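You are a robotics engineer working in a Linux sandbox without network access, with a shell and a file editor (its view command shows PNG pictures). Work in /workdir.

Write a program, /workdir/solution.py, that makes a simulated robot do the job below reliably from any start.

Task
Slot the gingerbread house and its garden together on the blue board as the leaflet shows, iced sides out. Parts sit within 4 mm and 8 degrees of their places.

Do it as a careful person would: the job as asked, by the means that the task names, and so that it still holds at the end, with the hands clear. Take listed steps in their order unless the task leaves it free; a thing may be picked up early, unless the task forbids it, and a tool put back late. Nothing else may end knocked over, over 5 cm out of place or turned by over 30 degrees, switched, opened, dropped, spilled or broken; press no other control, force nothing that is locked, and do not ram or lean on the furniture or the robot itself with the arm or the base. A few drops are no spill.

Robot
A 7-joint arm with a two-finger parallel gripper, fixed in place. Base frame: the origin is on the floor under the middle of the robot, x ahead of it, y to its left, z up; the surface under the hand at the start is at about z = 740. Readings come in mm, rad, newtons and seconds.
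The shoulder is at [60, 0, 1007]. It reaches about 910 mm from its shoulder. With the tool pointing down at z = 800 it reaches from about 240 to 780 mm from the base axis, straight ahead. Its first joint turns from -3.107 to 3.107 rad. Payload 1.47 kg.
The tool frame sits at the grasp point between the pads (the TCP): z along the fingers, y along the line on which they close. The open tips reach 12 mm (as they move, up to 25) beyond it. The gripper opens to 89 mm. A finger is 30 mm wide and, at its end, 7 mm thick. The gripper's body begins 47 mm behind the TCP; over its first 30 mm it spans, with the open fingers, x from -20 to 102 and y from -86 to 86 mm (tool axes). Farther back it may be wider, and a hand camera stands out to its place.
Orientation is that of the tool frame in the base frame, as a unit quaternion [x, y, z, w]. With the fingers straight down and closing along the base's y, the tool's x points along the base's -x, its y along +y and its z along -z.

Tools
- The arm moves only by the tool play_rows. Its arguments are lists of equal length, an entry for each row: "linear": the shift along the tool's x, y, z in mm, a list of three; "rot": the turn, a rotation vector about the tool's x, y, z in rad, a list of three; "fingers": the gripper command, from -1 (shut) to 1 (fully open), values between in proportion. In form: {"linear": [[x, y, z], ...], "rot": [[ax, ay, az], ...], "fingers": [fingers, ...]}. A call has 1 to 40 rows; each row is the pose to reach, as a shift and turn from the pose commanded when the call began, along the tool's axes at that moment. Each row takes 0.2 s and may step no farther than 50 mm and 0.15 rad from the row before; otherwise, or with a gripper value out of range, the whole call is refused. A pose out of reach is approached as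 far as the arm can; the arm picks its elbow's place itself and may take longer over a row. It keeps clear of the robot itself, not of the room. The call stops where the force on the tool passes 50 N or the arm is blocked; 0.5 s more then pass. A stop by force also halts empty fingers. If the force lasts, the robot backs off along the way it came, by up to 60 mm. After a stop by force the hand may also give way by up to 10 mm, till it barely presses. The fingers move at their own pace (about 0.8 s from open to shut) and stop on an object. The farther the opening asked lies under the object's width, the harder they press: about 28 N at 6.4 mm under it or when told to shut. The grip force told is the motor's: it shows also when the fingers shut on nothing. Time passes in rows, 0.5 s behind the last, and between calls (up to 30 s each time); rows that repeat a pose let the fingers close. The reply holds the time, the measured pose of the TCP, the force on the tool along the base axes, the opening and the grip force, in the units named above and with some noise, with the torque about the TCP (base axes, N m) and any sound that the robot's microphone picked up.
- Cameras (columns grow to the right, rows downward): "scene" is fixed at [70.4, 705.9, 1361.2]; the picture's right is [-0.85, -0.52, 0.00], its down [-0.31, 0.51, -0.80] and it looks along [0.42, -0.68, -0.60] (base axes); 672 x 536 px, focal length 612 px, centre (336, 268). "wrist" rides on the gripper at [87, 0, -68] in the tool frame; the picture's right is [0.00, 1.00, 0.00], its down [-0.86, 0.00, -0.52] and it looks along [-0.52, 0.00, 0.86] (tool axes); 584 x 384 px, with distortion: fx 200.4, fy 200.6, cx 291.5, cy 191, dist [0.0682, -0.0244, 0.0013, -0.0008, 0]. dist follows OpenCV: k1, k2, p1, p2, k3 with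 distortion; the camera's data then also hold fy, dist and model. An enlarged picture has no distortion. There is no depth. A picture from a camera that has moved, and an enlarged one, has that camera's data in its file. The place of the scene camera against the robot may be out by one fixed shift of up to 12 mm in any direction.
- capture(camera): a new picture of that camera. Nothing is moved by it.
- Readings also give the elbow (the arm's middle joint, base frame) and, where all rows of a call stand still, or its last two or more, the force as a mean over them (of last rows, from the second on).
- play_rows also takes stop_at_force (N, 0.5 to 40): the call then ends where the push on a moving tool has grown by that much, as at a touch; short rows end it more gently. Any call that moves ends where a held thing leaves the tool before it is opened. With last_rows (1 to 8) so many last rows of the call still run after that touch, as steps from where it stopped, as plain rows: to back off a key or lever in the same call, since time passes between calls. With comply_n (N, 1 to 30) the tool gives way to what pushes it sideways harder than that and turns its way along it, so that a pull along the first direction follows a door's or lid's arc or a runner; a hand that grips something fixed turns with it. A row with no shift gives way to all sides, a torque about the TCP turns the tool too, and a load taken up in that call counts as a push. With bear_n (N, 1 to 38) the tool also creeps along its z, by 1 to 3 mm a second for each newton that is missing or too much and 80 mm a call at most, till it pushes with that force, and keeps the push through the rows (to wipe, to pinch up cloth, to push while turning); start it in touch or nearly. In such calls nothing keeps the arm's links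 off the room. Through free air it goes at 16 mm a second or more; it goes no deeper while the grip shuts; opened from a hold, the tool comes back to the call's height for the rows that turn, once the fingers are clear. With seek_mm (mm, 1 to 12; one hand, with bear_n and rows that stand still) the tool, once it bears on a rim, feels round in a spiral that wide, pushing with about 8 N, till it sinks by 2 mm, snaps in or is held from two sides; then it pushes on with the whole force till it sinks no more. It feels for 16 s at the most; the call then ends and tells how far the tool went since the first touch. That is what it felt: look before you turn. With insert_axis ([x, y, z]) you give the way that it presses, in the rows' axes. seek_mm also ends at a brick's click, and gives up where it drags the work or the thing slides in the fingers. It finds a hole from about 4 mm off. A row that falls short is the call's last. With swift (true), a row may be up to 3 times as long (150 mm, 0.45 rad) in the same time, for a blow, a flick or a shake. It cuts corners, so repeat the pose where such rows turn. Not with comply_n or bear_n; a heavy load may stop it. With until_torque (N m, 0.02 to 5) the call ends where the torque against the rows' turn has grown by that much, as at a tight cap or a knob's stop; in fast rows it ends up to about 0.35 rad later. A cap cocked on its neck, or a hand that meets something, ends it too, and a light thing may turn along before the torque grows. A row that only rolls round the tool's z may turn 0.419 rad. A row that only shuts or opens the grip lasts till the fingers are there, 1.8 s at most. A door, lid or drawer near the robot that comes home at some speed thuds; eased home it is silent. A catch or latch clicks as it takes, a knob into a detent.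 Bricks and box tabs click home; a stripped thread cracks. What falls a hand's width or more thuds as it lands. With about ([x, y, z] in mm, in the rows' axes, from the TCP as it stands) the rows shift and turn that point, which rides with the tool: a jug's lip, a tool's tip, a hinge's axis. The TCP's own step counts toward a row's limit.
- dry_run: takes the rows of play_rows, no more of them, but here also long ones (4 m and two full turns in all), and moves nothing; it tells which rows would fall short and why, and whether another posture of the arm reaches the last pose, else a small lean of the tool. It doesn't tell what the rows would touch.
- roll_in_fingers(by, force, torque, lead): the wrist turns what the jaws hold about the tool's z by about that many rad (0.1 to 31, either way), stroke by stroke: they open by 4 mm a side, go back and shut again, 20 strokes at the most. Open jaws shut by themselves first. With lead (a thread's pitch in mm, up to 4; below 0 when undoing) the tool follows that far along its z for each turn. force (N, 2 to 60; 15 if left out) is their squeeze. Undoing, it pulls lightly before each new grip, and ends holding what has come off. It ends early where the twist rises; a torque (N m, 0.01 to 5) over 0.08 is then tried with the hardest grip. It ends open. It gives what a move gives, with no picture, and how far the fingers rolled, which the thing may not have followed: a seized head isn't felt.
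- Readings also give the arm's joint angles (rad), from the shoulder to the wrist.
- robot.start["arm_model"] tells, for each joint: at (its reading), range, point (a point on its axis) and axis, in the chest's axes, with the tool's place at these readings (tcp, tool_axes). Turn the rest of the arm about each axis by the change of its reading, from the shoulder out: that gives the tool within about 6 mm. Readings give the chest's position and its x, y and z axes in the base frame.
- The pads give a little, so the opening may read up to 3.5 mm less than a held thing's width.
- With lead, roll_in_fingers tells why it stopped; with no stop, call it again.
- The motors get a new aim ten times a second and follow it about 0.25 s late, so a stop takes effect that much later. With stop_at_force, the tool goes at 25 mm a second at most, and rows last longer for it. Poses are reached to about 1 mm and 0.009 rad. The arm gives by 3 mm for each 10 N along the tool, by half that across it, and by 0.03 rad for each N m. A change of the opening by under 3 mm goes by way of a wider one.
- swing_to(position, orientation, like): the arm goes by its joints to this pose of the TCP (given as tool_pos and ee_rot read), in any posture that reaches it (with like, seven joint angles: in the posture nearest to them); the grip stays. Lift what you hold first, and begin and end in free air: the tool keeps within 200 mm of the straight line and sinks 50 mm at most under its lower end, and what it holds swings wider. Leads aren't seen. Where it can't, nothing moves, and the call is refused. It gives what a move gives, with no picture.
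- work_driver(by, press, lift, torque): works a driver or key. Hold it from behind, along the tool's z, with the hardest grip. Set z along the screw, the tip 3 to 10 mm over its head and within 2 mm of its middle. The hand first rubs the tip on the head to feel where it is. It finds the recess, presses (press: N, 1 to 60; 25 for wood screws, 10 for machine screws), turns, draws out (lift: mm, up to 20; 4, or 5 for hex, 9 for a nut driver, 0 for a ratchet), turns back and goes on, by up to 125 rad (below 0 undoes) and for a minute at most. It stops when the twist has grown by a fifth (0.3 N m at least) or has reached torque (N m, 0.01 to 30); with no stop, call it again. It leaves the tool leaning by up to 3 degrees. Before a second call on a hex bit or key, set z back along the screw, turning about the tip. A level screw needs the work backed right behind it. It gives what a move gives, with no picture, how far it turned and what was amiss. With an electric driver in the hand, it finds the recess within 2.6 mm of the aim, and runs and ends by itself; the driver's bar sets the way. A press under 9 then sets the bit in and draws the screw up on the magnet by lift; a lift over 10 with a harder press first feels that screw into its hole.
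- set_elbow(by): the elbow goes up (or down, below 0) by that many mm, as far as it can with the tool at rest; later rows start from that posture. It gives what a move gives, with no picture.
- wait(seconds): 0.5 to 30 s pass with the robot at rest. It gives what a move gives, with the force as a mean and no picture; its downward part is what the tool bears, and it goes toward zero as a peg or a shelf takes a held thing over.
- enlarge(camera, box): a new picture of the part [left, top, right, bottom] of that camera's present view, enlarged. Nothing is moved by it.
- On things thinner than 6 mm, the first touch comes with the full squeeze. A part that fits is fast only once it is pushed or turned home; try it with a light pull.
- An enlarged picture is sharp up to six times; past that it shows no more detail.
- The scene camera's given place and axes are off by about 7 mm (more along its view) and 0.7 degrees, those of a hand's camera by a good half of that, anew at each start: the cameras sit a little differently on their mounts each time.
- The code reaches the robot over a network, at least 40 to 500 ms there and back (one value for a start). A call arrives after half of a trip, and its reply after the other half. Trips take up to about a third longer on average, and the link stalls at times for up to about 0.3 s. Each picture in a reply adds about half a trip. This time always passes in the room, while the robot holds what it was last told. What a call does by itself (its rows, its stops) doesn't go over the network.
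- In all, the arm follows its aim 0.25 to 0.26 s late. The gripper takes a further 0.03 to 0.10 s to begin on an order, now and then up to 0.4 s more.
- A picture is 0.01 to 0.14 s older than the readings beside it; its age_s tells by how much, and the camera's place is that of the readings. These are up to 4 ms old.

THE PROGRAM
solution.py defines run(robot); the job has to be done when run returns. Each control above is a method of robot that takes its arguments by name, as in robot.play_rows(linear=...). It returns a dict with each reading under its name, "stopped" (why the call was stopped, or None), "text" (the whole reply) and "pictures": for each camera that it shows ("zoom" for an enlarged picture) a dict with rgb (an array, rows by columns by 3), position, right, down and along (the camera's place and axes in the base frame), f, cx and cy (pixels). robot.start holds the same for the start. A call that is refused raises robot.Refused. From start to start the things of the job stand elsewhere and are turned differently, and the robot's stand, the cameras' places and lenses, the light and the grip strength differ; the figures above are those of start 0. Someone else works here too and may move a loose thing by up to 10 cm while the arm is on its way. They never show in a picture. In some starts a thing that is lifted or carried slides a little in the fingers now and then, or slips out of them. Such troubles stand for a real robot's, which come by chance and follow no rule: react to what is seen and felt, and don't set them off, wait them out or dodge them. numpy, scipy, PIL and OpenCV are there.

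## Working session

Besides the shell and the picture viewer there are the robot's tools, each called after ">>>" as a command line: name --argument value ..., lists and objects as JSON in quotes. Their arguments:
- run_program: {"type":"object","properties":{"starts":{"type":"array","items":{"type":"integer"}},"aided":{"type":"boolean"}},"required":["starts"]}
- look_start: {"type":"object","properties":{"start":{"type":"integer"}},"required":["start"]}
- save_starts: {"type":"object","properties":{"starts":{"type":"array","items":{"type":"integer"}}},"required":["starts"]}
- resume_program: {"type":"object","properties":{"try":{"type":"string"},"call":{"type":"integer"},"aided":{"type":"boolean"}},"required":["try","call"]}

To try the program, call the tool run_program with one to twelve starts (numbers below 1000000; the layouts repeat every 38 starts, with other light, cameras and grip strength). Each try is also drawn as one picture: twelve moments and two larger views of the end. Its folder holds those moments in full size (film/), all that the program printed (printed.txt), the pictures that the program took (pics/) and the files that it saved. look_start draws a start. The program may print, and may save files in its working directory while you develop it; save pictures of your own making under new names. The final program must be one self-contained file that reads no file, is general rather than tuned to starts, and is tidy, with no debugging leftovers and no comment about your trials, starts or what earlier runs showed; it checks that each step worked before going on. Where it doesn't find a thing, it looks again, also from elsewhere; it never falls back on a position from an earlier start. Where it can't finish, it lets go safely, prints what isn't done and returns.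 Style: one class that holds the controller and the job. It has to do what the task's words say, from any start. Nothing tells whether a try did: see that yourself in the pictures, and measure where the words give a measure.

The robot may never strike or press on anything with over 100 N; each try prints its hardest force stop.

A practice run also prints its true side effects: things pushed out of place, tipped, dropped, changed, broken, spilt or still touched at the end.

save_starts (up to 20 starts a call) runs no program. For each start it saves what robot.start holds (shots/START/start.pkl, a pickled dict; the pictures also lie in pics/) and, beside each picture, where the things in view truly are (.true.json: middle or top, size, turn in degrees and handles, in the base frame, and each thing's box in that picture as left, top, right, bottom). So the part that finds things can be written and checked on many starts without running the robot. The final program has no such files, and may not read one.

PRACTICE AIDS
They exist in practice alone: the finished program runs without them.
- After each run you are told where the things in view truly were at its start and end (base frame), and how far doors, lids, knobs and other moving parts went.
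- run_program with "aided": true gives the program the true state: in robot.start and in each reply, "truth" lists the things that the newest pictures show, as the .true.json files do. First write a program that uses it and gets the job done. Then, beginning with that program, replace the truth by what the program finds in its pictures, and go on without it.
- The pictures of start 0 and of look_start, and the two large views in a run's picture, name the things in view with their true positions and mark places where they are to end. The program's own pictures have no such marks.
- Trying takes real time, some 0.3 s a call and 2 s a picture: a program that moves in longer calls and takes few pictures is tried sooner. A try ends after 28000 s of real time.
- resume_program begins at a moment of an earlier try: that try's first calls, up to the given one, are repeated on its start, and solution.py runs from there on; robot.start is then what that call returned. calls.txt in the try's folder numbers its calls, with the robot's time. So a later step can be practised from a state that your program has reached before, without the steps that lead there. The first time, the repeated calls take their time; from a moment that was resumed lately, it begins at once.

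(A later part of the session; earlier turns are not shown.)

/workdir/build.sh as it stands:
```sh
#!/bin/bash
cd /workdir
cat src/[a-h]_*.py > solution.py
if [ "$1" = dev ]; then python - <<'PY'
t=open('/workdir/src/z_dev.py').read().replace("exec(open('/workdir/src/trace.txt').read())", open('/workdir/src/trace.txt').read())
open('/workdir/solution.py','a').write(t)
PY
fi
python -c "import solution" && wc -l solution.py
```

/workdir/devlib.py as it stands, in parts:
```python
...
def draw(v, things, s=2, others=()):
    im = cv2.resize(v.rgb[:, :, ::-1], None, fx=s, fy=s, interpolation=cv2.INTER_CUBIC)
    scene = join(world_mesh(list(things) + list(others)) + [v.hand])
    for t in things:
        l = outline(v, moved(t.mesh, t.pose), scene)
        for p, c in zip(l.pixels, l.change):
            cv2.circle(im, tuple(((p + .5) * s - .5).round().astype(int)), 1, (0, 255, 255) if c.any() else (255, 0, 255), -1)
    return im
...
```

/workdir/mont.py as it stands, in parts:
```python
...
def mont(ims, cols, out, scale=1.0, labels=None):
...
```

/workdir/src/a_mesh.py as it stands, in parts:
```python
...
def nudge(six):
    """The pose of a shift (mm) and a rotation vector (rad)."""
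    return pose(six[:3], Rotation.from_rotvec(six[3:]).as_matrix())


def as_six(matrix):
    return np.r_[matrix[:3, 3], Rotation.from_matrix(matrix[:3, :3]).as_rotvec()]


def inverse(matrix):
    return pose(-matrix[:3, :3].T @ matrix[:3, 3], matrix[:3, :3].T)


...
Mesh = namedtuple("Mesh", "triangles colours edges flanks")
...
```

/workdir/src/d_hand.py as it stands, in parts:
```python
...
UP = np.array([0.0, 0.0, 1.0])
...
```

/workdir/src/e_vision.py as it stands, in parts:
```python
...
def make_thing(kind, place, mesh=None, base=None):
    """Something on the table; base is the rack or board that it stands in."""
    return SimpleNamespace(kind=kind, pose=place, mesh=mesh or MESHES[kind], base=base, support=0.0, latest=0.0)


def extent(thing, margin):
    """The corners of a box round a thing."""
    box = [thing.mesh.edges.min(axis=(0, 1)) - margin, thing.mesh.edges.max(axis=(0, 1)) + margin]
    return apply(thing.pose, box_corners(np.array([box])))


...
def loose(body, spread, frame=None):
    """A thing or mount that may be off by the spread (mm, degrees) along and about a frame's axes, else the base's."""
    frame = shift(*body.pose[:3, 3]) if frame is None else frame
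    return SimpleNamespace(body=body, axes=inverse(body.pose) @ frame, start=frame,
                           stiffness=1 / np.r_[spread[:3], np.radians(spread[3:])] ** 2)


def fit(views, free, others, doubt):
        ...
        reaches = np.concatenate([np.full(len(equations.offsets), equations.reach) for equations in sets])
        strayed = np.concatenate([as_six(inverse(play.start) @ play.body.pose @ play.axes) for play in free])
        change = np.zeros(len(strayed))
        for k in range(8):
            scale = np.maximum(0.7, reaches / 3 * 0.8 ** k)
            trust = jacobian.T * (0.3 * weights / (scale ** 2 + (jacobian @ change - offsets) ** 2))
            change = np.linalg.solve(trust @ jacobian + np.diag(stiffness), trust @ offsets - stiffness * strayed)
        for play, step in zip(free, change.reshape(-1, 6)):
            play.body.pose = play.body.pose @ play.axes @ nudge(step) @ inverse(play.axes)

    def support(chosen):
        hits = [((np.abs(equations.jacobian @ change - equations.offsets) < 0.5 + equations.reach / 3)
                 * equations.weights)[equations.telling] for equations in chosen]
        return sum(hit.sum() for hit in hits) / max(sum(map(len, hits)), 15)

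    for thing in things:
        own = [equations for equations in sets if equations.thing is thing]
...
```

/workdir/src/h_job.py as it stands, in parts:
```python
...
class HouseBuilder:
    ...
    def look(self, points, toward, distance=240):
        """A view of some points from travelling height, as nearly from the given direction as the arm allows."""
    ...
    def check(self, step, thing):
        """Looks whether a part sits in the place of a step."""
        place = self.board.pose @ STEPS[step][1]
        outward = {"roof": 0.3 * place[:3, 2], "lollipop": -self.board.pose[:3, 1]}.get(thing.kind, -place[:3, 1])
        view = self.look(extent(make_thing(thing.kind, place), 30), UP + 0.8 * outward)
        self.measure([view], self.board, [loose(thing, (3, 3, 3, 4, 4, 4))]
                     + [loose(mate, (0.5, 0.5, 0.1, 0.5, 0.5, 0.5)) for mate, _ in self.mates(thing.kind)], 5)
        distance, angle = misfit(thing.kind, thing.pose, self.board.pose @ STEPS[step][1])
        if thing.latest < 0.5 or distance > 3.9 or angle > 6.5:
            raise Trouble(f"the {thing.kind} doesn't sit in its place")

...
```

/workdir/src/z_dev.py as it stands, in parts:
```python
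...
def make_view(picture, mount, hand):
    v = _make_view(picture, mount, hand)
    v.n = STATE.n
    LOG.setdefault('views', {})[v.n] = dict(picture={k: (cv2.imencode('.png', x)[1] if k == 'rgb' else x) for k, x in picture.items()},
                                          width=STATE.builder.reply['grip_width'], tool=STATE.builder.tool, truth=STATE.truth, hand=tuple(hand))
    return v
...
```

```bash
cd /workdir; grep -E "follow|misfit|do_step|STOP" runs/015_start0/printed.txt | grep -v "w 8[89]" | cut -c1-200; cat > fitview.py <<'EOF'
# usage: fitview.py run n [n...]  draws the fitted outlines on the views of the fits at calls n
import sys; from devlib import *
def load(run): return pickle.load(open(glob.glob(f'/workdir/runs/{run}*/log.pkl')[0],'rb'))
def view_of(L,n,mount):
    d=L['views'][n]; pic=dict(d['picture']); pic['rgb']=cv2.imdecode(pic['rgb'],1)
    v=make_view(pic,mount,Mesh(*d['hand'])); v.rgb=pic['rgb']; v.n=n; v.truth=d['truth']; v.tool=d['tool']; v.width=d['width']; return v
if __name__=='__main__':
    L=load(sys.argv[1]); ims=[]; labs=[]; s=float(sys.argv[2])
    for a in sys.argv[3:]:
        n=int(a.rstrip('r')); F=[f for f in L['fits'] if f['n']==n]
        if a.endswith('r') or not F:
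            v=view_of(L,n,SimpleNamespace(pose=np.eye(4))); ims.append(cv2.resize(v.rgb[:,:,::-1],None,fx=s,fy=s,interpolation=cv2.INTER_CUBIC)); labs.append(a); continue
        f=F[-1]; v=view_of(L,f['views'][-1],SimpleNamespace(pose=f['mount']))
        ims.append(draw(v,[make_thing(k,p) for k,_,p in f['free'] if k!='mount'],s,[make_thing(k,p) for k,p in f['others']])); labs.append(a)
    mont(ims,min(len(ims),2 if s>1.1 else 3),'v/a.jpg',1,labs)
EOF
python fitview.py 015 1.5 159 151 144 136
```

```text
[ 21    29s] do_step 0
[ 26    41s]       follow {} True err [ 0.47  0.01 -0.13] F [-0.5, 0.0, 0.4] T [0.0, 0.02, -0.01] w 20.3 0.0
[ 30    48s]       follow {'stop_at_force': 5} True err [-0.17 -0.62 -0.2 ] F [0.5, -0.7, -0.5] T [0.01, 0.01, -0.01] w 20.3 0.0
[ 31    50s]       follow {} True err [-0.37  0.08  0.2 ] F [0.3, 0.2, -0.2] T [0.02, 0.06, 0.0] w 6.7 25.0
[ 38    63s]       follow {'stop_at_force': 10} True err [0.38 0.38 0.18] F [-0.8, 0.5, 0.7] T [-0.02, -0.03, -0.03] w 6.7 25.3
[ 39    64s]        follow {} True err [0.38 0.68 0.48] F [1.2, 0.2, -0.1] T [0.0, -0.01, -0.01] w 20.9 0.1
[ 44    72s]    misfit [1.48 0.28]
[ 44    72s] do_step 1
[ 49    82s]       follow {} True err [-0.04 -0.31 -0.06] F [0.3, 0.0, -0.2] T [0.01, -0.01, 0.01] w 21.3 0.0
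[ 53    89s]       follow {'stop_at_force': 5} True err [-0.14  0.73 -0.53] F [-0.3, -0.5, -0.1] T [-0.04, 0.0, -0.01] w 21.3 0.1
[ 54    90s]       follow {} True err [-0.14  0.83 -0.43] F [0.1, 0.0, 0.7] T [-0.05, -0.01, 0.03] w 6.7 23.7
[ 61   103s]       follow {'stop_at_force': 10} True err [0.66 0.35 0.26] F [0.2, -0.2, 2.3] T [0.01, 0.06, 0.04] w 6.7 24.2
[ 62   104s]        follow {} True err [ 0.56  0.45 -0.34] F [0.2, 0.2, 0.5] T [-0.02, -0.02, -0.01] w 21.0 0.1
[ 67   115s]    misfit [2.28 0.48]
[ 67   115s] do_step 2
[ 72   127s]       follow {} True err [0.09 0.43 0.  ] F [-0.1, 0.3, -0.3] T [0.02, 0.01, 0.02] w 20.7 0.1
[ 76   134s]       follow {'stop_at_force': 5} True err [ 0.    0.19 -0.23] F [-0.2, 0.2, -0.5] T [0.01, -0.01, -0.01] w 20.7 0.0
[ 77   136s]       follow {} True err [ 0.    0.19 -0.03] F [0.4, -0.2, -0.2] T [0.04, -0.01, -0.01] w 7.1 24.7
[ 84   150s]       follow {'stop_at_force': 10} True err [-0.21 -0.33  0.3 ] F [-0.1, -0.1, 1.3] T [0.09, 0.04, 0.02] w 6.7 25.0
[ 85   151s]        follow {} True err [-0.31 -0.13 -0.8 ] F [0.1, 0.2, 0.9] T [-0.02, -0.02, 0.02] w 20.5 0.1
[ 90   159s]    misfit [1.81 0.38]
[ 90   159s] do_step 3
[ 95   168s]       follow {} True err [-0.05  0.04 -0.18] F [-0.2, -0.1, 0.1] T [0.03, -0.03, 0.02] w 20.1 0.2
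[ 99   175s]       follow {'stop_at_force': 5} True err [-0.32  0.17 -0.46] F [0.8, 0.0, -0.7] T [0.0, 0.01, -0.01] w 20.1 0.1
[100   177s]       follow {} True err [-0.42  0.17 -0.26] F [-0.4, 0.5, -0.8] T [0.04, 0.0, 0.01] w 6.6 24.4
[107   193s]       follow {'stop_at_force': 10} True err [ 0.3  -0.22  0.44] F [0.8, 0.8, 0.9] T [-0.02, 0.02, 0.0] w 6.6 24.6
[108   194s]        follow {} True err [ 0.5  -0.42 -0.76] F [-0.1, 0.5, -0.5] T [0.0, -0.03, 0.02] w 20.3 0.0
[113   202s]    misfit [2.06 0.41]
[113   202s] do_step 4
[118   210s]       follow {} True err [ 0.19 -0.08 -0.43] F [0.0, -0.1, 0.0] T [0.01, -0.03, 0.03] w 37.6 0.1
[122   217s]       follow {'stop_at_force': 5} True err [ 0.27 -0.88  0.63] F [-0.3, -0.6, 0.7] T [0.01, 0.02, -0.03] w 37.6 0.0
[123   218s]       follow {} True err [ 0.27 -0.88  0.53] F [-0.3, -0.3, -0.1] T [0.0, -0.02, 0.0] w 30.2 10.6
[130   235s]       follow {'stop_at_force': 6} True err [0.07 0.65 0.92] F [-1.3, 0.6, 1.8] T [-0.02, -0.02, 0.0] w 30.2 10.4
[131   236s]        follow {} True err [-0.03  0.85  0.02] F [-0.1, -0.8, 0.2] T [0.01, 0.02, -0.03] w 37.5 0.0
[136   243s]    misfit [1.97 2.86]
[136   243s] do_step 5
[141   260s]       follow {} True err [ 0.1  -0.03  0.68] F [0.0, -0.2, -0.5] T [0.0, -0.02, 0.0] w 20.8 0.1
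[145   267s]       follow {'stop_at_force': 5} True err [-0.59  0.61  0.03] F [0.2, 0.4, -0.7] T [-0.01, 0.03, -0.02] w 20.8 0.0
[146   268s]       follow {} True err [-0.49  0.71  0.13] F [0.1, -0.8, 0.8] T [-0.02, 0.0, -0.01] w 6.8 24.1
[153   282s]       follow {'stop_at_force': 10} True err [0.42 0.55 2.64] F [-0.9, -0.3, 2.9] T [-0.04, 0.17, -0.02] w 6.8 24.1
[154   283s]        follow {} True err [0.52 0.65 0.5 ] F [0.3, 1.0, 0.5] T [0.0, -0.02, 0.01] w 21.1 0.2
[159   294s]  !! do_step Trouble("the ridge doesn't sit in its place")
```

View /workdir/v/a.jpg

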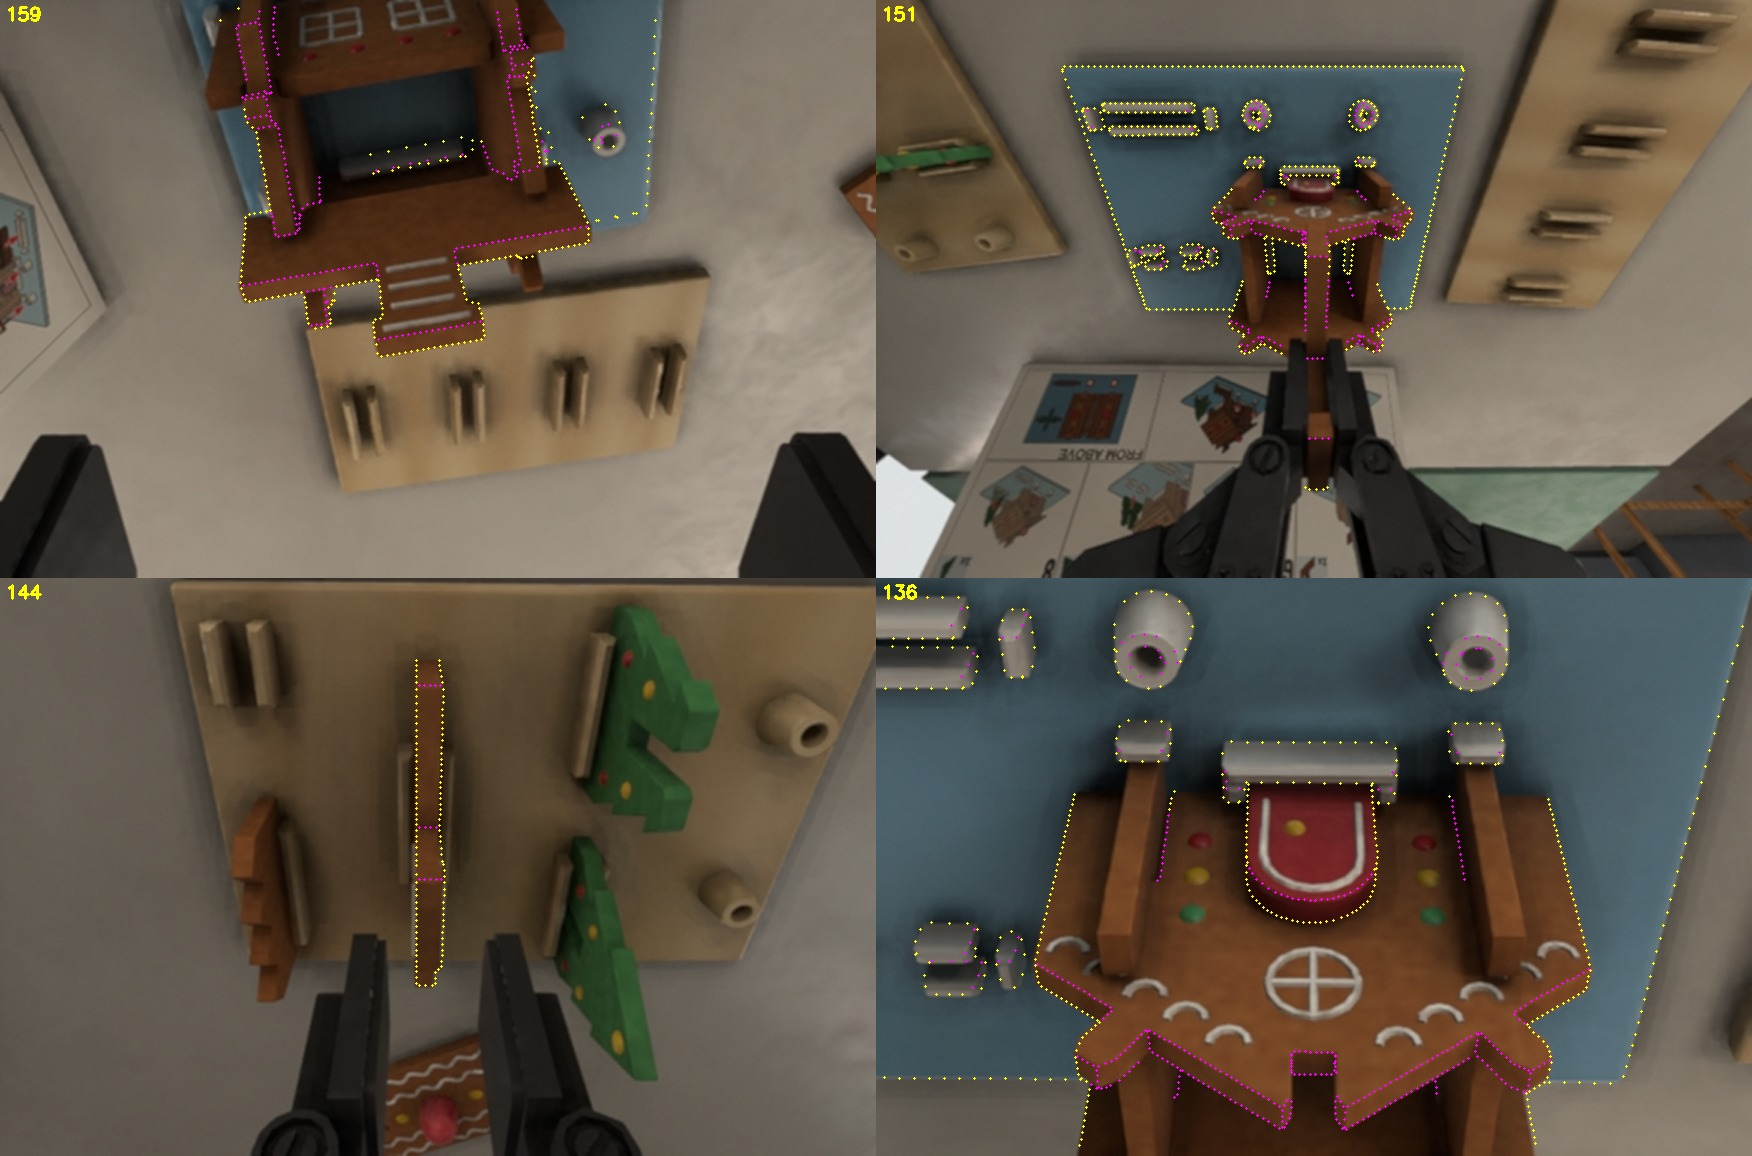

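```bash
cd /workdir; cat > solution.py <<'EOF'
def run(robot):
    def f(w):
        r = robot.play_rows(linear=[[0,0,0]]*2, rot=[[0,0,0]]*2, fingers=[2*w/89-1]*2)
        if w < 12: print(w, r['grip_width'], r['gripper_force'], r['ft_force'], r['stopped'], 'crash' in r['text'], r['time'])
        return r
    for w in (8, 7, 6.5, 6, 5.5, 5, 4.5, 4, 3.5, 3, 2, 0):
        r = f(w)
        f(14)
EOF
```

```text
(no output)
```

>>> resume_program --try "015_start0" --call 30 --aided true

```text
start 0: the program ran to its end; ended at 80 s after 24 calls; force stops 0; side effects: none; picture: runs/016_start0/film.png
truly, at the start (base frame, mm): house board middle [583.0, 97.0, 754.0], turned -90.0 degrees; gingerbread side wall middle [475.0, 346.0, 784.0], turned -93.0 degrees; gingerbread gable middle [591.0, 339.0, 800.0], turned -93.0 degrees; gingerbread roof panel middle [318.0, 260.0, 753.0], turned -144.0 degrees; striped lollipop middle [362.0, 86.0, 748.0], turned 49.0 degrees; gingerbread side wall middle [531.0, 343.0, 784.0], turned -93.0 degrees; gingerbread gable middle [652.0, 335.0, 800.0], turned -93.0 degrees; gingerbread roof panel middle [517.0, -364.0, 753.0], turned 126.0 degrees; striped lollipop middle [406.0, -36.0, 748.0], turned -145.0 degrees; chimney ridge middle [485.0, -180.0, 784.0], turned -83.0 degrees; biscuit door middle [422.0, -134.0, 775.0], turned -83.0 degrees; gingerbread fence middle [432.0, -217.0, 770.0], turned -83.0 degrees; short tree half middle [540.0, -133.0, 780.0], turned -83.0 degrees; tall tree half middle [549.0, -213.0, 792.0], turned -83.0 degrees; biscuit rack middle [518.0, -176.0, 753.0], turned -83.0 degrees
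truly, at the end (base frame, mm): house board middle [583.0, 97.0, 754.0], turned -90.0 degrees; gingerbread side wall middle [475.0, 346.0, 784.0], turned -93.0 degrees; gingerbread gable middle [591.0, 339.0, 800.0], turned -93.0 degrees; gingerbread roof panel middle [318.0, 260.0, 753.0], turned -144.0 degrees; striped lollipop middle [362.0, 86.0, 748.0], turned 49.0 degrees; gingerbread side wall middle [531.0, 343.0, 784.0], turned -93.0 degrees; gingerbread gable middle [652.0, 335.0, 800.0], turned -93.0 degrees; gingerbread roof panel middle [517.0, -364.0, 753.0], turned 126.0 degrees; striped lollipop middle [406.0, -36.0, 748.0], turned -145.0 degrees; chimney ridge middle [485.0, -180.0, 784.0], turned -83.0 degrees; biscuit door middle [422.0, -134.0, 775.0], turned -83.0 degrees; gingerbread fence middle [432.0, -217.0, 770.0], turned -83.0 degrees; short tree half middle [540.0, -133.0, 780.0], turned -83.0 degrees; tall tree half middle [549.0, -213.0, 792.0], turned -83.0 degrees; biscuit rack middle [564.0, 341.0, 751.0], turned -93.0 degrees
8 7.0 0.1 [-0.3, 0.6, 0.2] None False 49.9
7 7.5 1.3 [0.0, 0.1, 0.1] None False 52.4
6.5 7.2 2.5 [-0.3, 0.7, -0.6] None False 55.2
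6 7.2 2.9 [0.2, -0.3, -0.9] None False 58.1
5.5 6.8 23.9 [-0.5, -0.3, -0.4] None False 60.6
5 7.4 6.8 [-0.4, 0.1, -0.3] None False 63.2
4.5 6.7 24.1 [0.1, 0.3, -0.2] None False 66.0
4 6.6 24.6 [0.3, -0.1, 0.4] None False 68.5
3.5 6.7 24.3 [-0.3, -0.9, 0.2] None False 71.0
3 6.7 25.3 [-0.4, 0.5, 0.4] None False 73.6
2 6.7 25.5 [0.3, 0.1, 0.5] None False 76.1
0 6.8 27.6 [0.0, 0.0, 0.4] None False 78.8
```

```bash
cd /workdir; cat > solution.py <<'EOF'
def run(robot):
    def f(w):
        r = robot.play_rows(linear=[[0,0,0]]*2, rot=[[0,0,0]]*2, fingers=[2*w/89-1]*2)
        if w < 12: print(w, r['grip_width'], r['gripper_force'], r['ft_force'], r['stopped'], 'crash' in r['text'], r['time'])
        return r
    for k in range(4):
        f(6.3); f(3.2); f(14)
    f(0)
    robot.play_rows(linear=[[0,0,-15]], rot=[[0,0,0]], fingers=[-1])
    r = robot.roll_in_fingers(by=0.1, force=60)
    print(r['text'])
EOF
```

```text
(no output)
```

>>> resume_program --try "015_start0" --call 30 --aided true

```text
start 0: the program ran to its end; ended at 71 s after 15 calls; force stops 0; side effects: none; picture: runs/017_start0/film.png
truly, at the start (base frame, mm): house board middle [583.0, 97.0, 754.0], turned -90.0 degrees; gingerbread side wall middle [475.0, 346.0, 784.0], turned -93.0 degrees; gingerbread gable middle [591.0, 339.0, 800.0], turned -93.0 degrees; gingerbread roof panel middle [318.0, 260.0, 753.0], turned -144.0 degrees; striped lollipop middle [362.0, 86.0, 748.0], turned 49.0 degrees; gingerbread side wall middle [531.0, 343.0, 784.0], turned -93.0 degrees; gingerbread gable middle [652.0, 335.0, 800.0], turned -93.0 degrees; gingerbread roof panel middle [517.0, -364.0, 753.0], turned 126.0 degrees; striped lollipop middle [406.0, -36.0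, 748.0], turned -145.0 degrees; chimney ridge middle [485.0, -180.0, 784.0], turned -83.0 degrees; biscuit door middle [422.0, -134.0, 775.0], turned -83.0 degrees; gingerbread fence middle [432.0, -217.0, 770.0], turned -83.0 degrees; short tree half middle [540.0, -133.0, 780.0], turned -83.0 degrees; tall tree half middle [549.0, -213.0, 792.0], turned -83.0 degrees; biscuit rack middle [518.0, -176.0, 753.0], turned -83.0 degrees
truly, at the end (base frame, mm): house board middle [583.0, 97.0, 754.0], turned -90.0 degrees; gingerbread side wall middle [474.0, 343.0, 784.0], turned -94.0 degrees; gingerbread gable middle [591.0, 339.0, 800.0], turned -93.0 degrees; gingerbread roof panel middle [318.0, 260.0, 753.0], turned -144.0 degrees; striped lollipop middle [362.0, 86.0, 748.0], turned 49.0 degrees; gingerbread side wall middle [531.0, 343.0, 784.0], turned -93.0 degrees; gingerbread gable middle [652.0, 335.0, 800.0], turned -93.0 degrees; gingerbread roof panel middle [517.0, -364.0, 753.0], turned 126.0 degrees; striped lollipop middle [406.0, -36.0, 748.0], turned -145.0 degrees; chimney ridge middle [485.0, -180.0, 784.0], turned -83.0 degrees; biscuit door middle [422.0, -134.0, 775.0], turned -83.0 degrees; gingerbread fence middle [432.0, -217.0, 770.0], turned -83.0 degrees; short tree half middle [540.0, -133.0, 780.0], turned -83.0 degrees; tall tree half middle [549.0, -213.0, 792.0], turned -83.0 degrees; biscuit rack middle [564.0, 341.0, 751.0], turned -93.0 degrees
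6.3 7.0 0.1 [-0.3, 0.6, 0.2] None False 49.9
3.2 6.8 25.8 [-0.4, -0.1, -0.6] None False 51.5
6.3 7.2 2.4 [-0.9, -0.2, 0.4] None False 54.0
3.2 6.8 22.9 [-0.2, 0.7, -0.6] None False 55.3
6.3 6.8 1.9 [0.3, -0.3, -0.9] None False 57.8
3.2 6.8 22.8 [-0.8, 0.3, -0.5] None False 59.0
6.3 6.8 2.3 [0.8, -0.3, 0.6] None False 61.6
3.2 6.8 22.5 [-0.5, -0.3, 0.1] None False 62.8
0 6.6 28.1 [0.7, 0.4, 0.1] None False 65.4
time: 70.9
tool_pos: [474.7, 346.4, 829.1]
ee_rot: [0.762, 0.648, -0.001, 0.002]
ft_force: [0.6, -0.1, 0.8]
mean force: [-0.18, 0.01, 0.03]
torque: [0.02, 0.0, 0.02]
grip_width: 12.8
gripper_force: 0.0
joint angles: [0.705, 0.403, -0.007, 1.929, -0.002, 0.812, -0.71]
elbow: [185.6, 105.4, 1255.6]
chest position: [-0.0, -0.1, 1007.0]
chest axes: [[1.0, 0.0, 0.0], [0.0, 1.0, 0.0], [0.0, 0.0, 1.0]]
fingers rolled: 0.105
strokes: 1
```

```bash
cd /workdir; python - <<'EOF'
p='src/h_job.py'; s=open(p).read()
s=s.replace("view = self.look(extent(make_thing(thing.kind, place), 30), UP + 0.8 * outward)","view = self.look(np.r_[extent(make_thing(thing.kind, place), 10), extent(self.board, 0)], UP + 0.8 * outward, 280)")
s=s.replace("[loose(thing, (3, 3, 3, 4, 4, 4))]","[loose(thing, (1, 1, 4, 4, 4, 4))]")
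open(p,'w').write(s)
EOF
./build.sh dev
```

```text
1454 solution.py
```

>>> run_program --starts '[0]' --aided true

```text
start 0: the program ran to its end; ended at 296 s after 159 calls; force stops 0; side effects: none; picture: runs/018_start0/film.png
truly, at the start (base frame, mm): house board middle [583.0, 97.0, 754.0], turned -90.0 degrees; gingerbread side wall middle [475.0, 346.0, 784.0], turned -93.0 degrees; gingerbread gable middle [591.0, 339.0, 800.0], turned -93.0 degrees; gingerbread roof panel middle [318.0, 260.0, 753.0], turned -144.0 degrees; striped lollipop middle [362.0, 86.0, 748.0], turned 49.0 degrees; gingerbread side wall middle [531.0, 343.0, 784.0], turned -93.0 degrees; gingerbread gable middle [652.0, 335.0, 800.0], turned -93.0 degrees; gingerbread roof panel middle [517.0, -364.0, 753.0], turned 126.0 degrees; striped lollipop middle [406.0, -36.0, 748.0], turned -145.0 degrees; chimney ridge middle [485.0, -180.0, 784.0], turned -83.0 degrees; biscuit door middle [422.0, -134.0, 775.0], turned -83.0 degrees; gingerbread fence middle [432.0, -217.0, 770.0], turned -83.0 degrees; short tree half middle [540.0, -133.0, 780.0], turned -83.0 degrees; tall tree half middle [549.0, -213.0, 792.0], turned -83.0 degrees; biscuit rack middle [518.0, -176.0, 753.0], turned -83.0 degrees
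truly, at the end (base frame, mm): house board middle [583.0, 97.0, 754.0], turned -90.0 degrees; gingerbread side wall middle [606.0, 167.0, 786.0], turned 180.0 degrees; gingerbread gable middle [566.0, 128.0, 802.0], turned -90.0 degrees; gingerbread roof panel middle [318.0, 260.0, 753.0], turned -144.0 degrees; striped lollipop middle [362.0, 86.0, 748.0], turned 49.0 degrees; gingerbread side wall middle [606.0, 87.0, 786.0], turned 0.0 degrees; gingerbread gable middle [646.0, 127.0, 802.0], turned 90.0 degrees; gingerbread roof panel middle [517.0, -364.0, 753.0], turned 126.0 degrees; striped lollipop middle [406.0, -36.0, 748.0], turned -145.0 degrees; chimney ridge middle [607.0, 128.0, 866.0], turned 0.0 degrees; biscuit door middle [559.0, 127.0, 777.0], turned -92.0 degrees; gingerbread fence middle [432.0, -217.0, 770.0], turned -83.0 degrees; short tree half middle [540.0, -133.0, 780.0], turned -83.0 degrees; tall tree half middle [549.0, -213.0, 792.0], turned -83.0 degrees; leaflet middle [854.0, 12.0, 873.0], turned -92.0 degrees; biscuit rack middle [518.0, -176.0, 753.0], turned -83.0 degrees
9   254s]    plan (np.float64(0.6), 'lean', np.float64(0.0), np.float64(2.0))
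[139   254s]  pick ridge
[141   262s]       follow {} True err [-0.23  0.5  -0.11] F [0.0, 0.5, 0.1] T [0.01, 0.0, 0.0] w 20.9 0.1
[144   265s]       pic aim->read [-0.23 -0.3  -1.06] aim->cam [-0.05  0.34 -1.24] [ 0.06  0.   -0.05] w 20.9 f 348
[144   265s]       fit ridge moved [0.03 0.08 0.14] [ 0.39 -0.04 -0.09] sup 0.78/0.61 at [ 486.19 -179.88  749.8 ]
[145   269s]       follow {'stop_at_force': 5} True err [-0.18 -0.22 -0.38] F [0.4, -1.3, -0.1] T [-0.01, 0.01, -0.02] w 20.9 0.0
[146   270s]       follow {} True err [-0.38 -0.02 -0.58] F [1.0, 1.0, -0.2] T [-0.01, 0.01, 0.01] w 6.9 25.1
[147   273s]  slot_in 
[149   278s]   line_up 
[151   279s]        pic aim->read [-1.07  0.48  0.58] aim->cam [-0.74  0.78  0.86] [-0.11  0.17 -0.04] w 6.9 f 190
[151   279s]        fit board moved [-0.27 -1.58  1.01] [-0.02 -0.08  0.29] sup 0.89/0.89 at [582.96  97.56 753.83]
[151   279s]        fit ridge moved [-1.54 -0.06  0.95] [-0.06  1.73 -0.02] sup 0.77/0.77 at [604.11 127.68 868.74]
[151   279s]        fit gable moved [ 0.01 -0.25 -0.  ] [ 0.44  0.05 -0.04] sup 0.95/0.95 at [566.84 128.17 751.22]
[151   279s]        fit gable moved [ 0.01  0.13 -0.02] [-0.27  0.04  0.05] sup 1.00/1.00 at [647.37 127.07 751.27]
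[153   284s]       follow {'stop_at_force': 10} True err [0.65 0.21 2.14] F [-0.5, -0.1, 2.5] T [-0.04, 0.18, -0.02] w 6.9 25.0
[153   284s]   let_go 21
[154   285s]        follow {} True err [0.45 0.11 0.21] F [-0.4, 0.6, -0.8] T [0.01, 0.03, -0.02] w 21.1 0.0
[155   287s]  check 5 ridge
[156   289s]       follow {} True err [ 0.59 -0.15  0.2 ] F [-0.3, 0.8, 0.2] T [0.02, 0.04, 0.02] w 88.8 0.1
[159   296s]       pic aim->read [ 0.33 -0.44 -0.1 ] aim->cam [ 0.86 -0.04  0.06] [ 0.14 -0.1  -0.19] w 88.8 f 335
[159   296s]       fit board moved [ 1.31 -4.33  0.12] [-0.03  0.   -0.23] sup 0.35/0.35 at [578.61  96.25 753.95]
[159   296s]       fit ridge moved [ 0.56  1.08 -2.78] [-1.56  0.67  0.88] sup 0.88/0.88 at [607.55 128.72 830.95]
[159   296s]       fit gable moved [-0.04 -0.25 -0.  ] [ 0.44 -0.09 -0.14] sup 0.53/0.53 at [566.59 128.21 751.23]
[159   296s]       fit gable moved [ 0.24  0.37 -0.  ] [-0.4   0.37 -0.33] sup 0.88/0.88 at [647.   127.31 751.27]
[159   296s]   !! check Trouble("the ridge doesn't sit in its place")
[159   296s]  !! do_step Trouble("the ridge doesn't sit in its place")
Stopped: the ridge doesn't sit in its place
[159   296s] cpu 17.459513914000002
```

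```bash
cd /workdir; python fitview.py 018 2 159; grep -E "fit board" runs/018_start0/printed.txt | cut -c1-150
```

```text
[ 21    30s]       fit board moved [-1.87  6.34 -9.27] [ 0.15  0.05 -0.07] sup 0.91/0.88 at [583.71  97.83 752.95]
[ 36    59s]        fit board moved [ 0.58 -0.78  0.03] [0.04 0.09 0.04] sup 0.95/0.95 at [582.93  97.25 752.97]
[ 44    73s]       fit board moved [ 0.44  0.52 -0.41] [0.01 0.08 0.  ] sup 0.88/0.88 at [583.46  96.81 752.56]
[ 59   100s]        fit board moved [-0.63  0.04  0.87] [-0.09 -0.11 -0.  ] sup 0.89/0.89 at [583.5   97.43 753.44]
[ 67   116s]       fit board moved [-1.05  0.12 -0.37] [ 0.05 -0.05 -0.04] sup 0.90/0.90 at [583.62  98.48 753.07]
[ 82   144s]        fit board moved [ 0.72 -0.06  0.07] [0.01 0.01 0.03] sup 0.94/0.94 at [583.55  97.76 753.14]
[ 90   160s]       fit board moved [ 0.54  1.04 -0.28] [-0.1  -0.02 -0.2 ] sup 0.82/0.82 at [584.59  97.22 752.86]
[105   187s]        fit board moved [-0.38 -0.88  0.24] [ 0.03 -0.04  0.03] sup 0.89/0.89 at [583.72  97.6  753.1 ]
[113   203s]       fit board moved [-0.22 -1.11 -0.56] [0.08 0.14 0.25] sup 0.85/0.85 at [582.61  97.83 752.54]
[128   232s]        fit board moved [1.19 3.32 0.27] [-0.02  0.06 -0.63] sup 0.51/0.51 at [585.93  96.63 752.82]
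[136   245s]       fit board moved [-0.64 -1.4   0.01] [-0.06 -0.06  0.31] sup 0.74/0.74 at [584.54  97.29 752.83]
[151   279s]        fit board moved [-0.27 -1.58  1.01] [-0.02 -0.08  0.29] sup 0.89/0.89 at [582.96  97.56 753.83]
[159   296s]       fit board moved [ 1.31 -4.33  0.12] [-0.03  0.   -0.23] sup 0.35/0.35 at [578.61  96.25 753.95]
```

View /workdir/v/a.jpg

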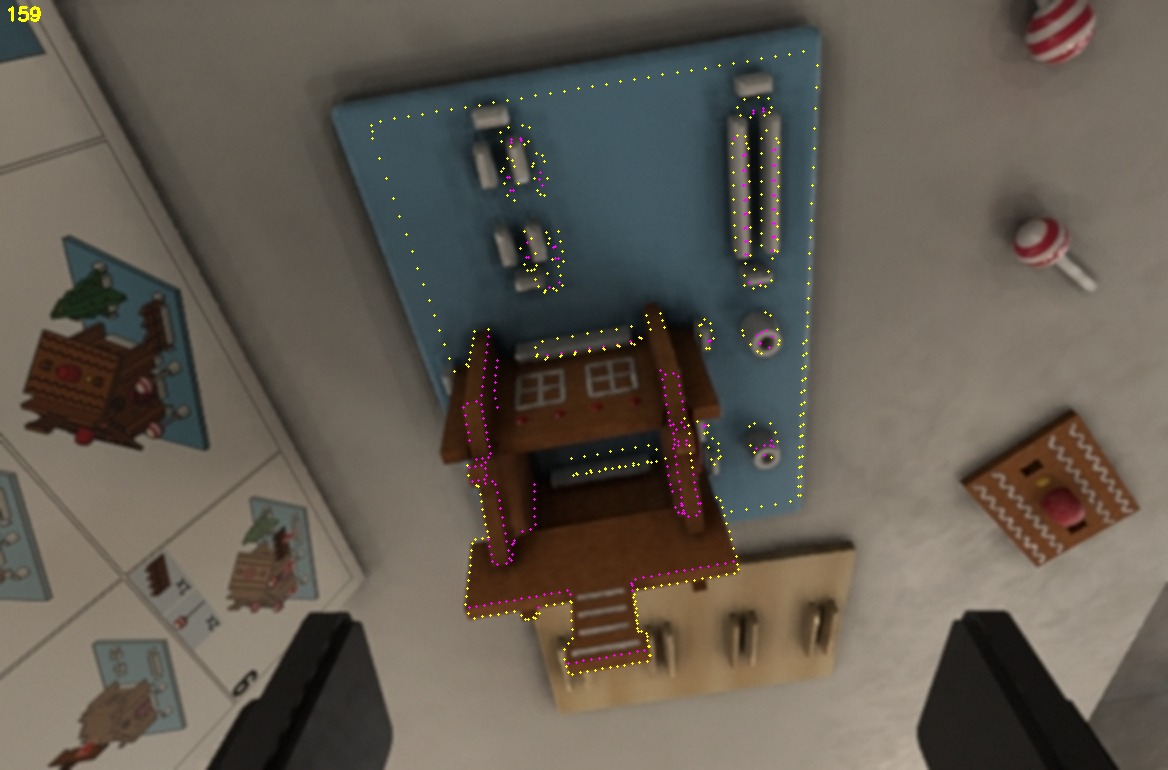

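```bash
cd /workdir; python - <<'EOF'
from fitview import *
L=load('018')
print([float('%.2g'%(np.linalg.det(p[:3,:3])-1)) for f in L['fits'] for k,b,p in f['free'] if k=='board'])
p='src/e_vision.py'; s=open(p).read()
s=s.replace("play.body.pose = play.body.pose @ play.axes @ nudge(step) @ inverse(play.axes)","play.body.pose = nudge(as_six(play.body.pose @ play.axes @ nudge(step) @ inverse(play.axes)))")
open(p,'w').write(s)
EOF
./build.sh dev
```

```text
[-2.2e-15, -1.4e-13, -1.8e-12, -2.3e-11, -3.1e-10, -4e-09, -5.2e-08, -6.7e-07, -8.7e-06, -0.00011, -0.0015, -0.019, -0.22]
1454 solution.py
```

>>> run_program --starts '[0]' --aided true

```text
start 0: the program ran to its end; ended at 622 s after 329 calls; force stops 0; side effects: none; picture: runs/019_start0/film.png
truly, at the start (base frame, mm): house board middle [583.0, 97.0, 754.0], turned -90.0 degrees; gingerbread side wall middle [475.0, 346.0, 784.0], turned -93.0 degrees; gingerbread gable middle [591.0, 339.0, 800.0], turned -93.0 degrees; gingerbread roof panel middle [318.0, 260.0, 753.0], turned -144.0 degrees; striped lollipop middle [362.0, 86.0, 748.0], turned 49.0 degrees; gingerbread side wall middle [531.0, 343.0, 784.0], turned -93.0 degrees; gingerbread gable middle [652.0, 335.0, 800.0], turned -93.0 degrees; gingerbread roof panel middle [517.0, -364.0, 753.0], turned 126.0 degrees; striped lollipop middle [406.0, -36.0, 748.0], turned -145.0 degrees; chimney ridge middle [485.0, -180.0, 784.0], turned -83.0 degrees; biscuit door middle [422.0, -134.0, 775.0], turned -83.0 degrees; gingerbread fence middle [432.0, -217.0, 770.0], turned -83.0 degrees; short tree half middle [540.0, -133.0, 780.0], turned -83.0 degrees; tall tree half middle [549.0, -213.0, 792.0], turned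 -83.0 degrees; biscuit rack middle [518.0, -176.0, 753.0], turned -83.0 degrees
truly, at the end (base frame, mm): house board middle [583.0, 97.0, 754.0], turned -90.0 degrees; gingerbread side wall middle [605.0, 167.0, 786.0], turned 180.0 degrees; gingerbread gable middle [566.0, 128.0, 802.0], turned -90.0 degrees; gingerbread roof panel middle [605.0, 82.0, 840.0], turned -90.0 degrees; striped lollipop middle [515.0, 89.0, 786.0], turned 145.0 degrees; gingerbread side wall middle [605.0, 87.0, 786.0], turned 0.0 degrees; gingerbread gable middle [646.0, 128.0, 802.0], turned 90.0 degrees; gingerbread roof panel middle [606.0, 174.0, 840.0], turned 90.0 degrees; striped lollipop middle [516.0, 165.0, 786.0], turned 30.0 degrees; chimney ridge middle [606.0, 128.0, 866.0], turned 0.0 degrees; biscuit door middle [558.0, 127.0, 777.0], turned -92.0 degrees; gingerbread fence middle [431.0, -217.0, 770.0], turned -83.0 degrees; short tree half middle [618.0, 12.0, 782.0], turned 90.0 degrees; tall tree half middle [618.0, 11.0, 794.0], turned 180.0 degrees; biscuit rack middle [517.0, -176.0, 753.0], turned -83.0 degrees; biscuit rack middle [564.0, 341.0, 751.0], turned -93.0 degrees
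0.07 -0.04 -0.02] w 33.0 f 589
[309   582s]       fit lollipop moved [-0.02  0.04  0.09] [-0.09 -0.12 -4.07] sup 0.70/0.68 at [378.92  72.37 752.69]
[310   586s]       follow {'stop_at_force': 5} True err [ 0.16 -0.72 -0.81] F [-0.2, 0.3, -1.0] T [0.02, -0.03, 0.01] w 32.6 0.1
[311   588s]       follow {} True err [ 0.26 -0.72 -0.71] F [0.4, 0.0, -0.2] T [0.0, 0.02, -0.03] w 22.6 8.5
[312   591s]  slot_in 
[314   598s]   line_up 
[316   599s]        pic aim->read [-1.56 -0.69 -0.53] aim->cam [-0.87 -0.12  0.06] [-0.17 -0.15 -0.12] w 22.6 f 190
[316   599s]        fit board moved [0.29 0.36 0.64] [-0.04  0.02  0.1 ] sup 0.76/0.76 at [584.86  96.96 753.38]
[316   599s]        fit lollipop moved [ 4.28  0.76 -0.38] [-0.23  1.08  2.32] sup 0.88/0.88 at [516.93  95.8  838.9 ]
[318   603s]       play_rows STOPPED: stopped in row 5: the force on the tool changed by as much as was asked; the commanded pose now lies on the row's line, as far along as the tool got | [503.5, 70.2, 832.6] [-0.2, 0.2, -0.9] 22.6
[318   603s]       follow {'stop_at_force': 4} False err [-0.26 -0.05 16.4 ] F [-0.2, 0.2, -0.9] T [0.0, -0.01, 0.02] w 22.6 8.3
[319   604s]   line_up 
[321   605s]        pic aim->read [-0.05 -0.74 -0.5 ] aim->cam [ 0.56  0.04 -0.28] [-0.17  0.05  0.32] w 22.6 f 195
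[321   605s]        fit board moved [-0.13 -0.33  0.25] [-0.04  0.06 -0.04] sup 0.77/0.77 at [584.53  97.08 753.64]
[321   605s]        fit lollipop moved [-0.54  0.72  0.04] [0.91 3.48 1.42] sup 0.82/0.82 at [515.64  90.73 838.98]
[323   610s]       follow {'stop_at_force': 4} True err [-0.25 -0.08  0.54] F [0.3, 0.1, 0.5] T [0.06, 0.03, 0.04] w 22.6 8.7
[323   610s]   let_go 33
[324   611s]        follow {} True err [-0.25 -0.08  0.44] F [-0.3, 0.3, 1.0] T [-0.05, 0.0, -0.04] w 32.7 0.0
[325   614s]  check 11 lollipop
[326   615s]       follow {} True err [ 0.74  0.96 -0.84] F [-1.4, -0.2, 0.6] T [-0.01, 0.01, -0.01] w 88.7 0.0
[329   622s]       pic aim->read [-0.04 -0.32  0.46] aim->cam [ 0.39 -0.17  0.56] [-0.14  0.04  0.21] w 88.7 f 426
[329   622s]       fit board moved [ 0.2  -0.25 -0.44] [-0.    0.01 -0.04] sup 0.79/0.79 at [584.27  96.89 753.19]
[329   622s]       fit lollipop moved [-3.14  0.3   3.63] [-0.24 -4.88  0.26] sup 0.82/0.82 at [513.73  88.   812.93]
[329   622s]   !! check Trouble("the lollipop doesn't sit in its place")
[329   622s]  !! do_step Trouble("the lollipop doesn't sit in its place")
Stopped: the lollipop doesn't sit in its place
[329   622s] cpu 25.725488421999998
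```

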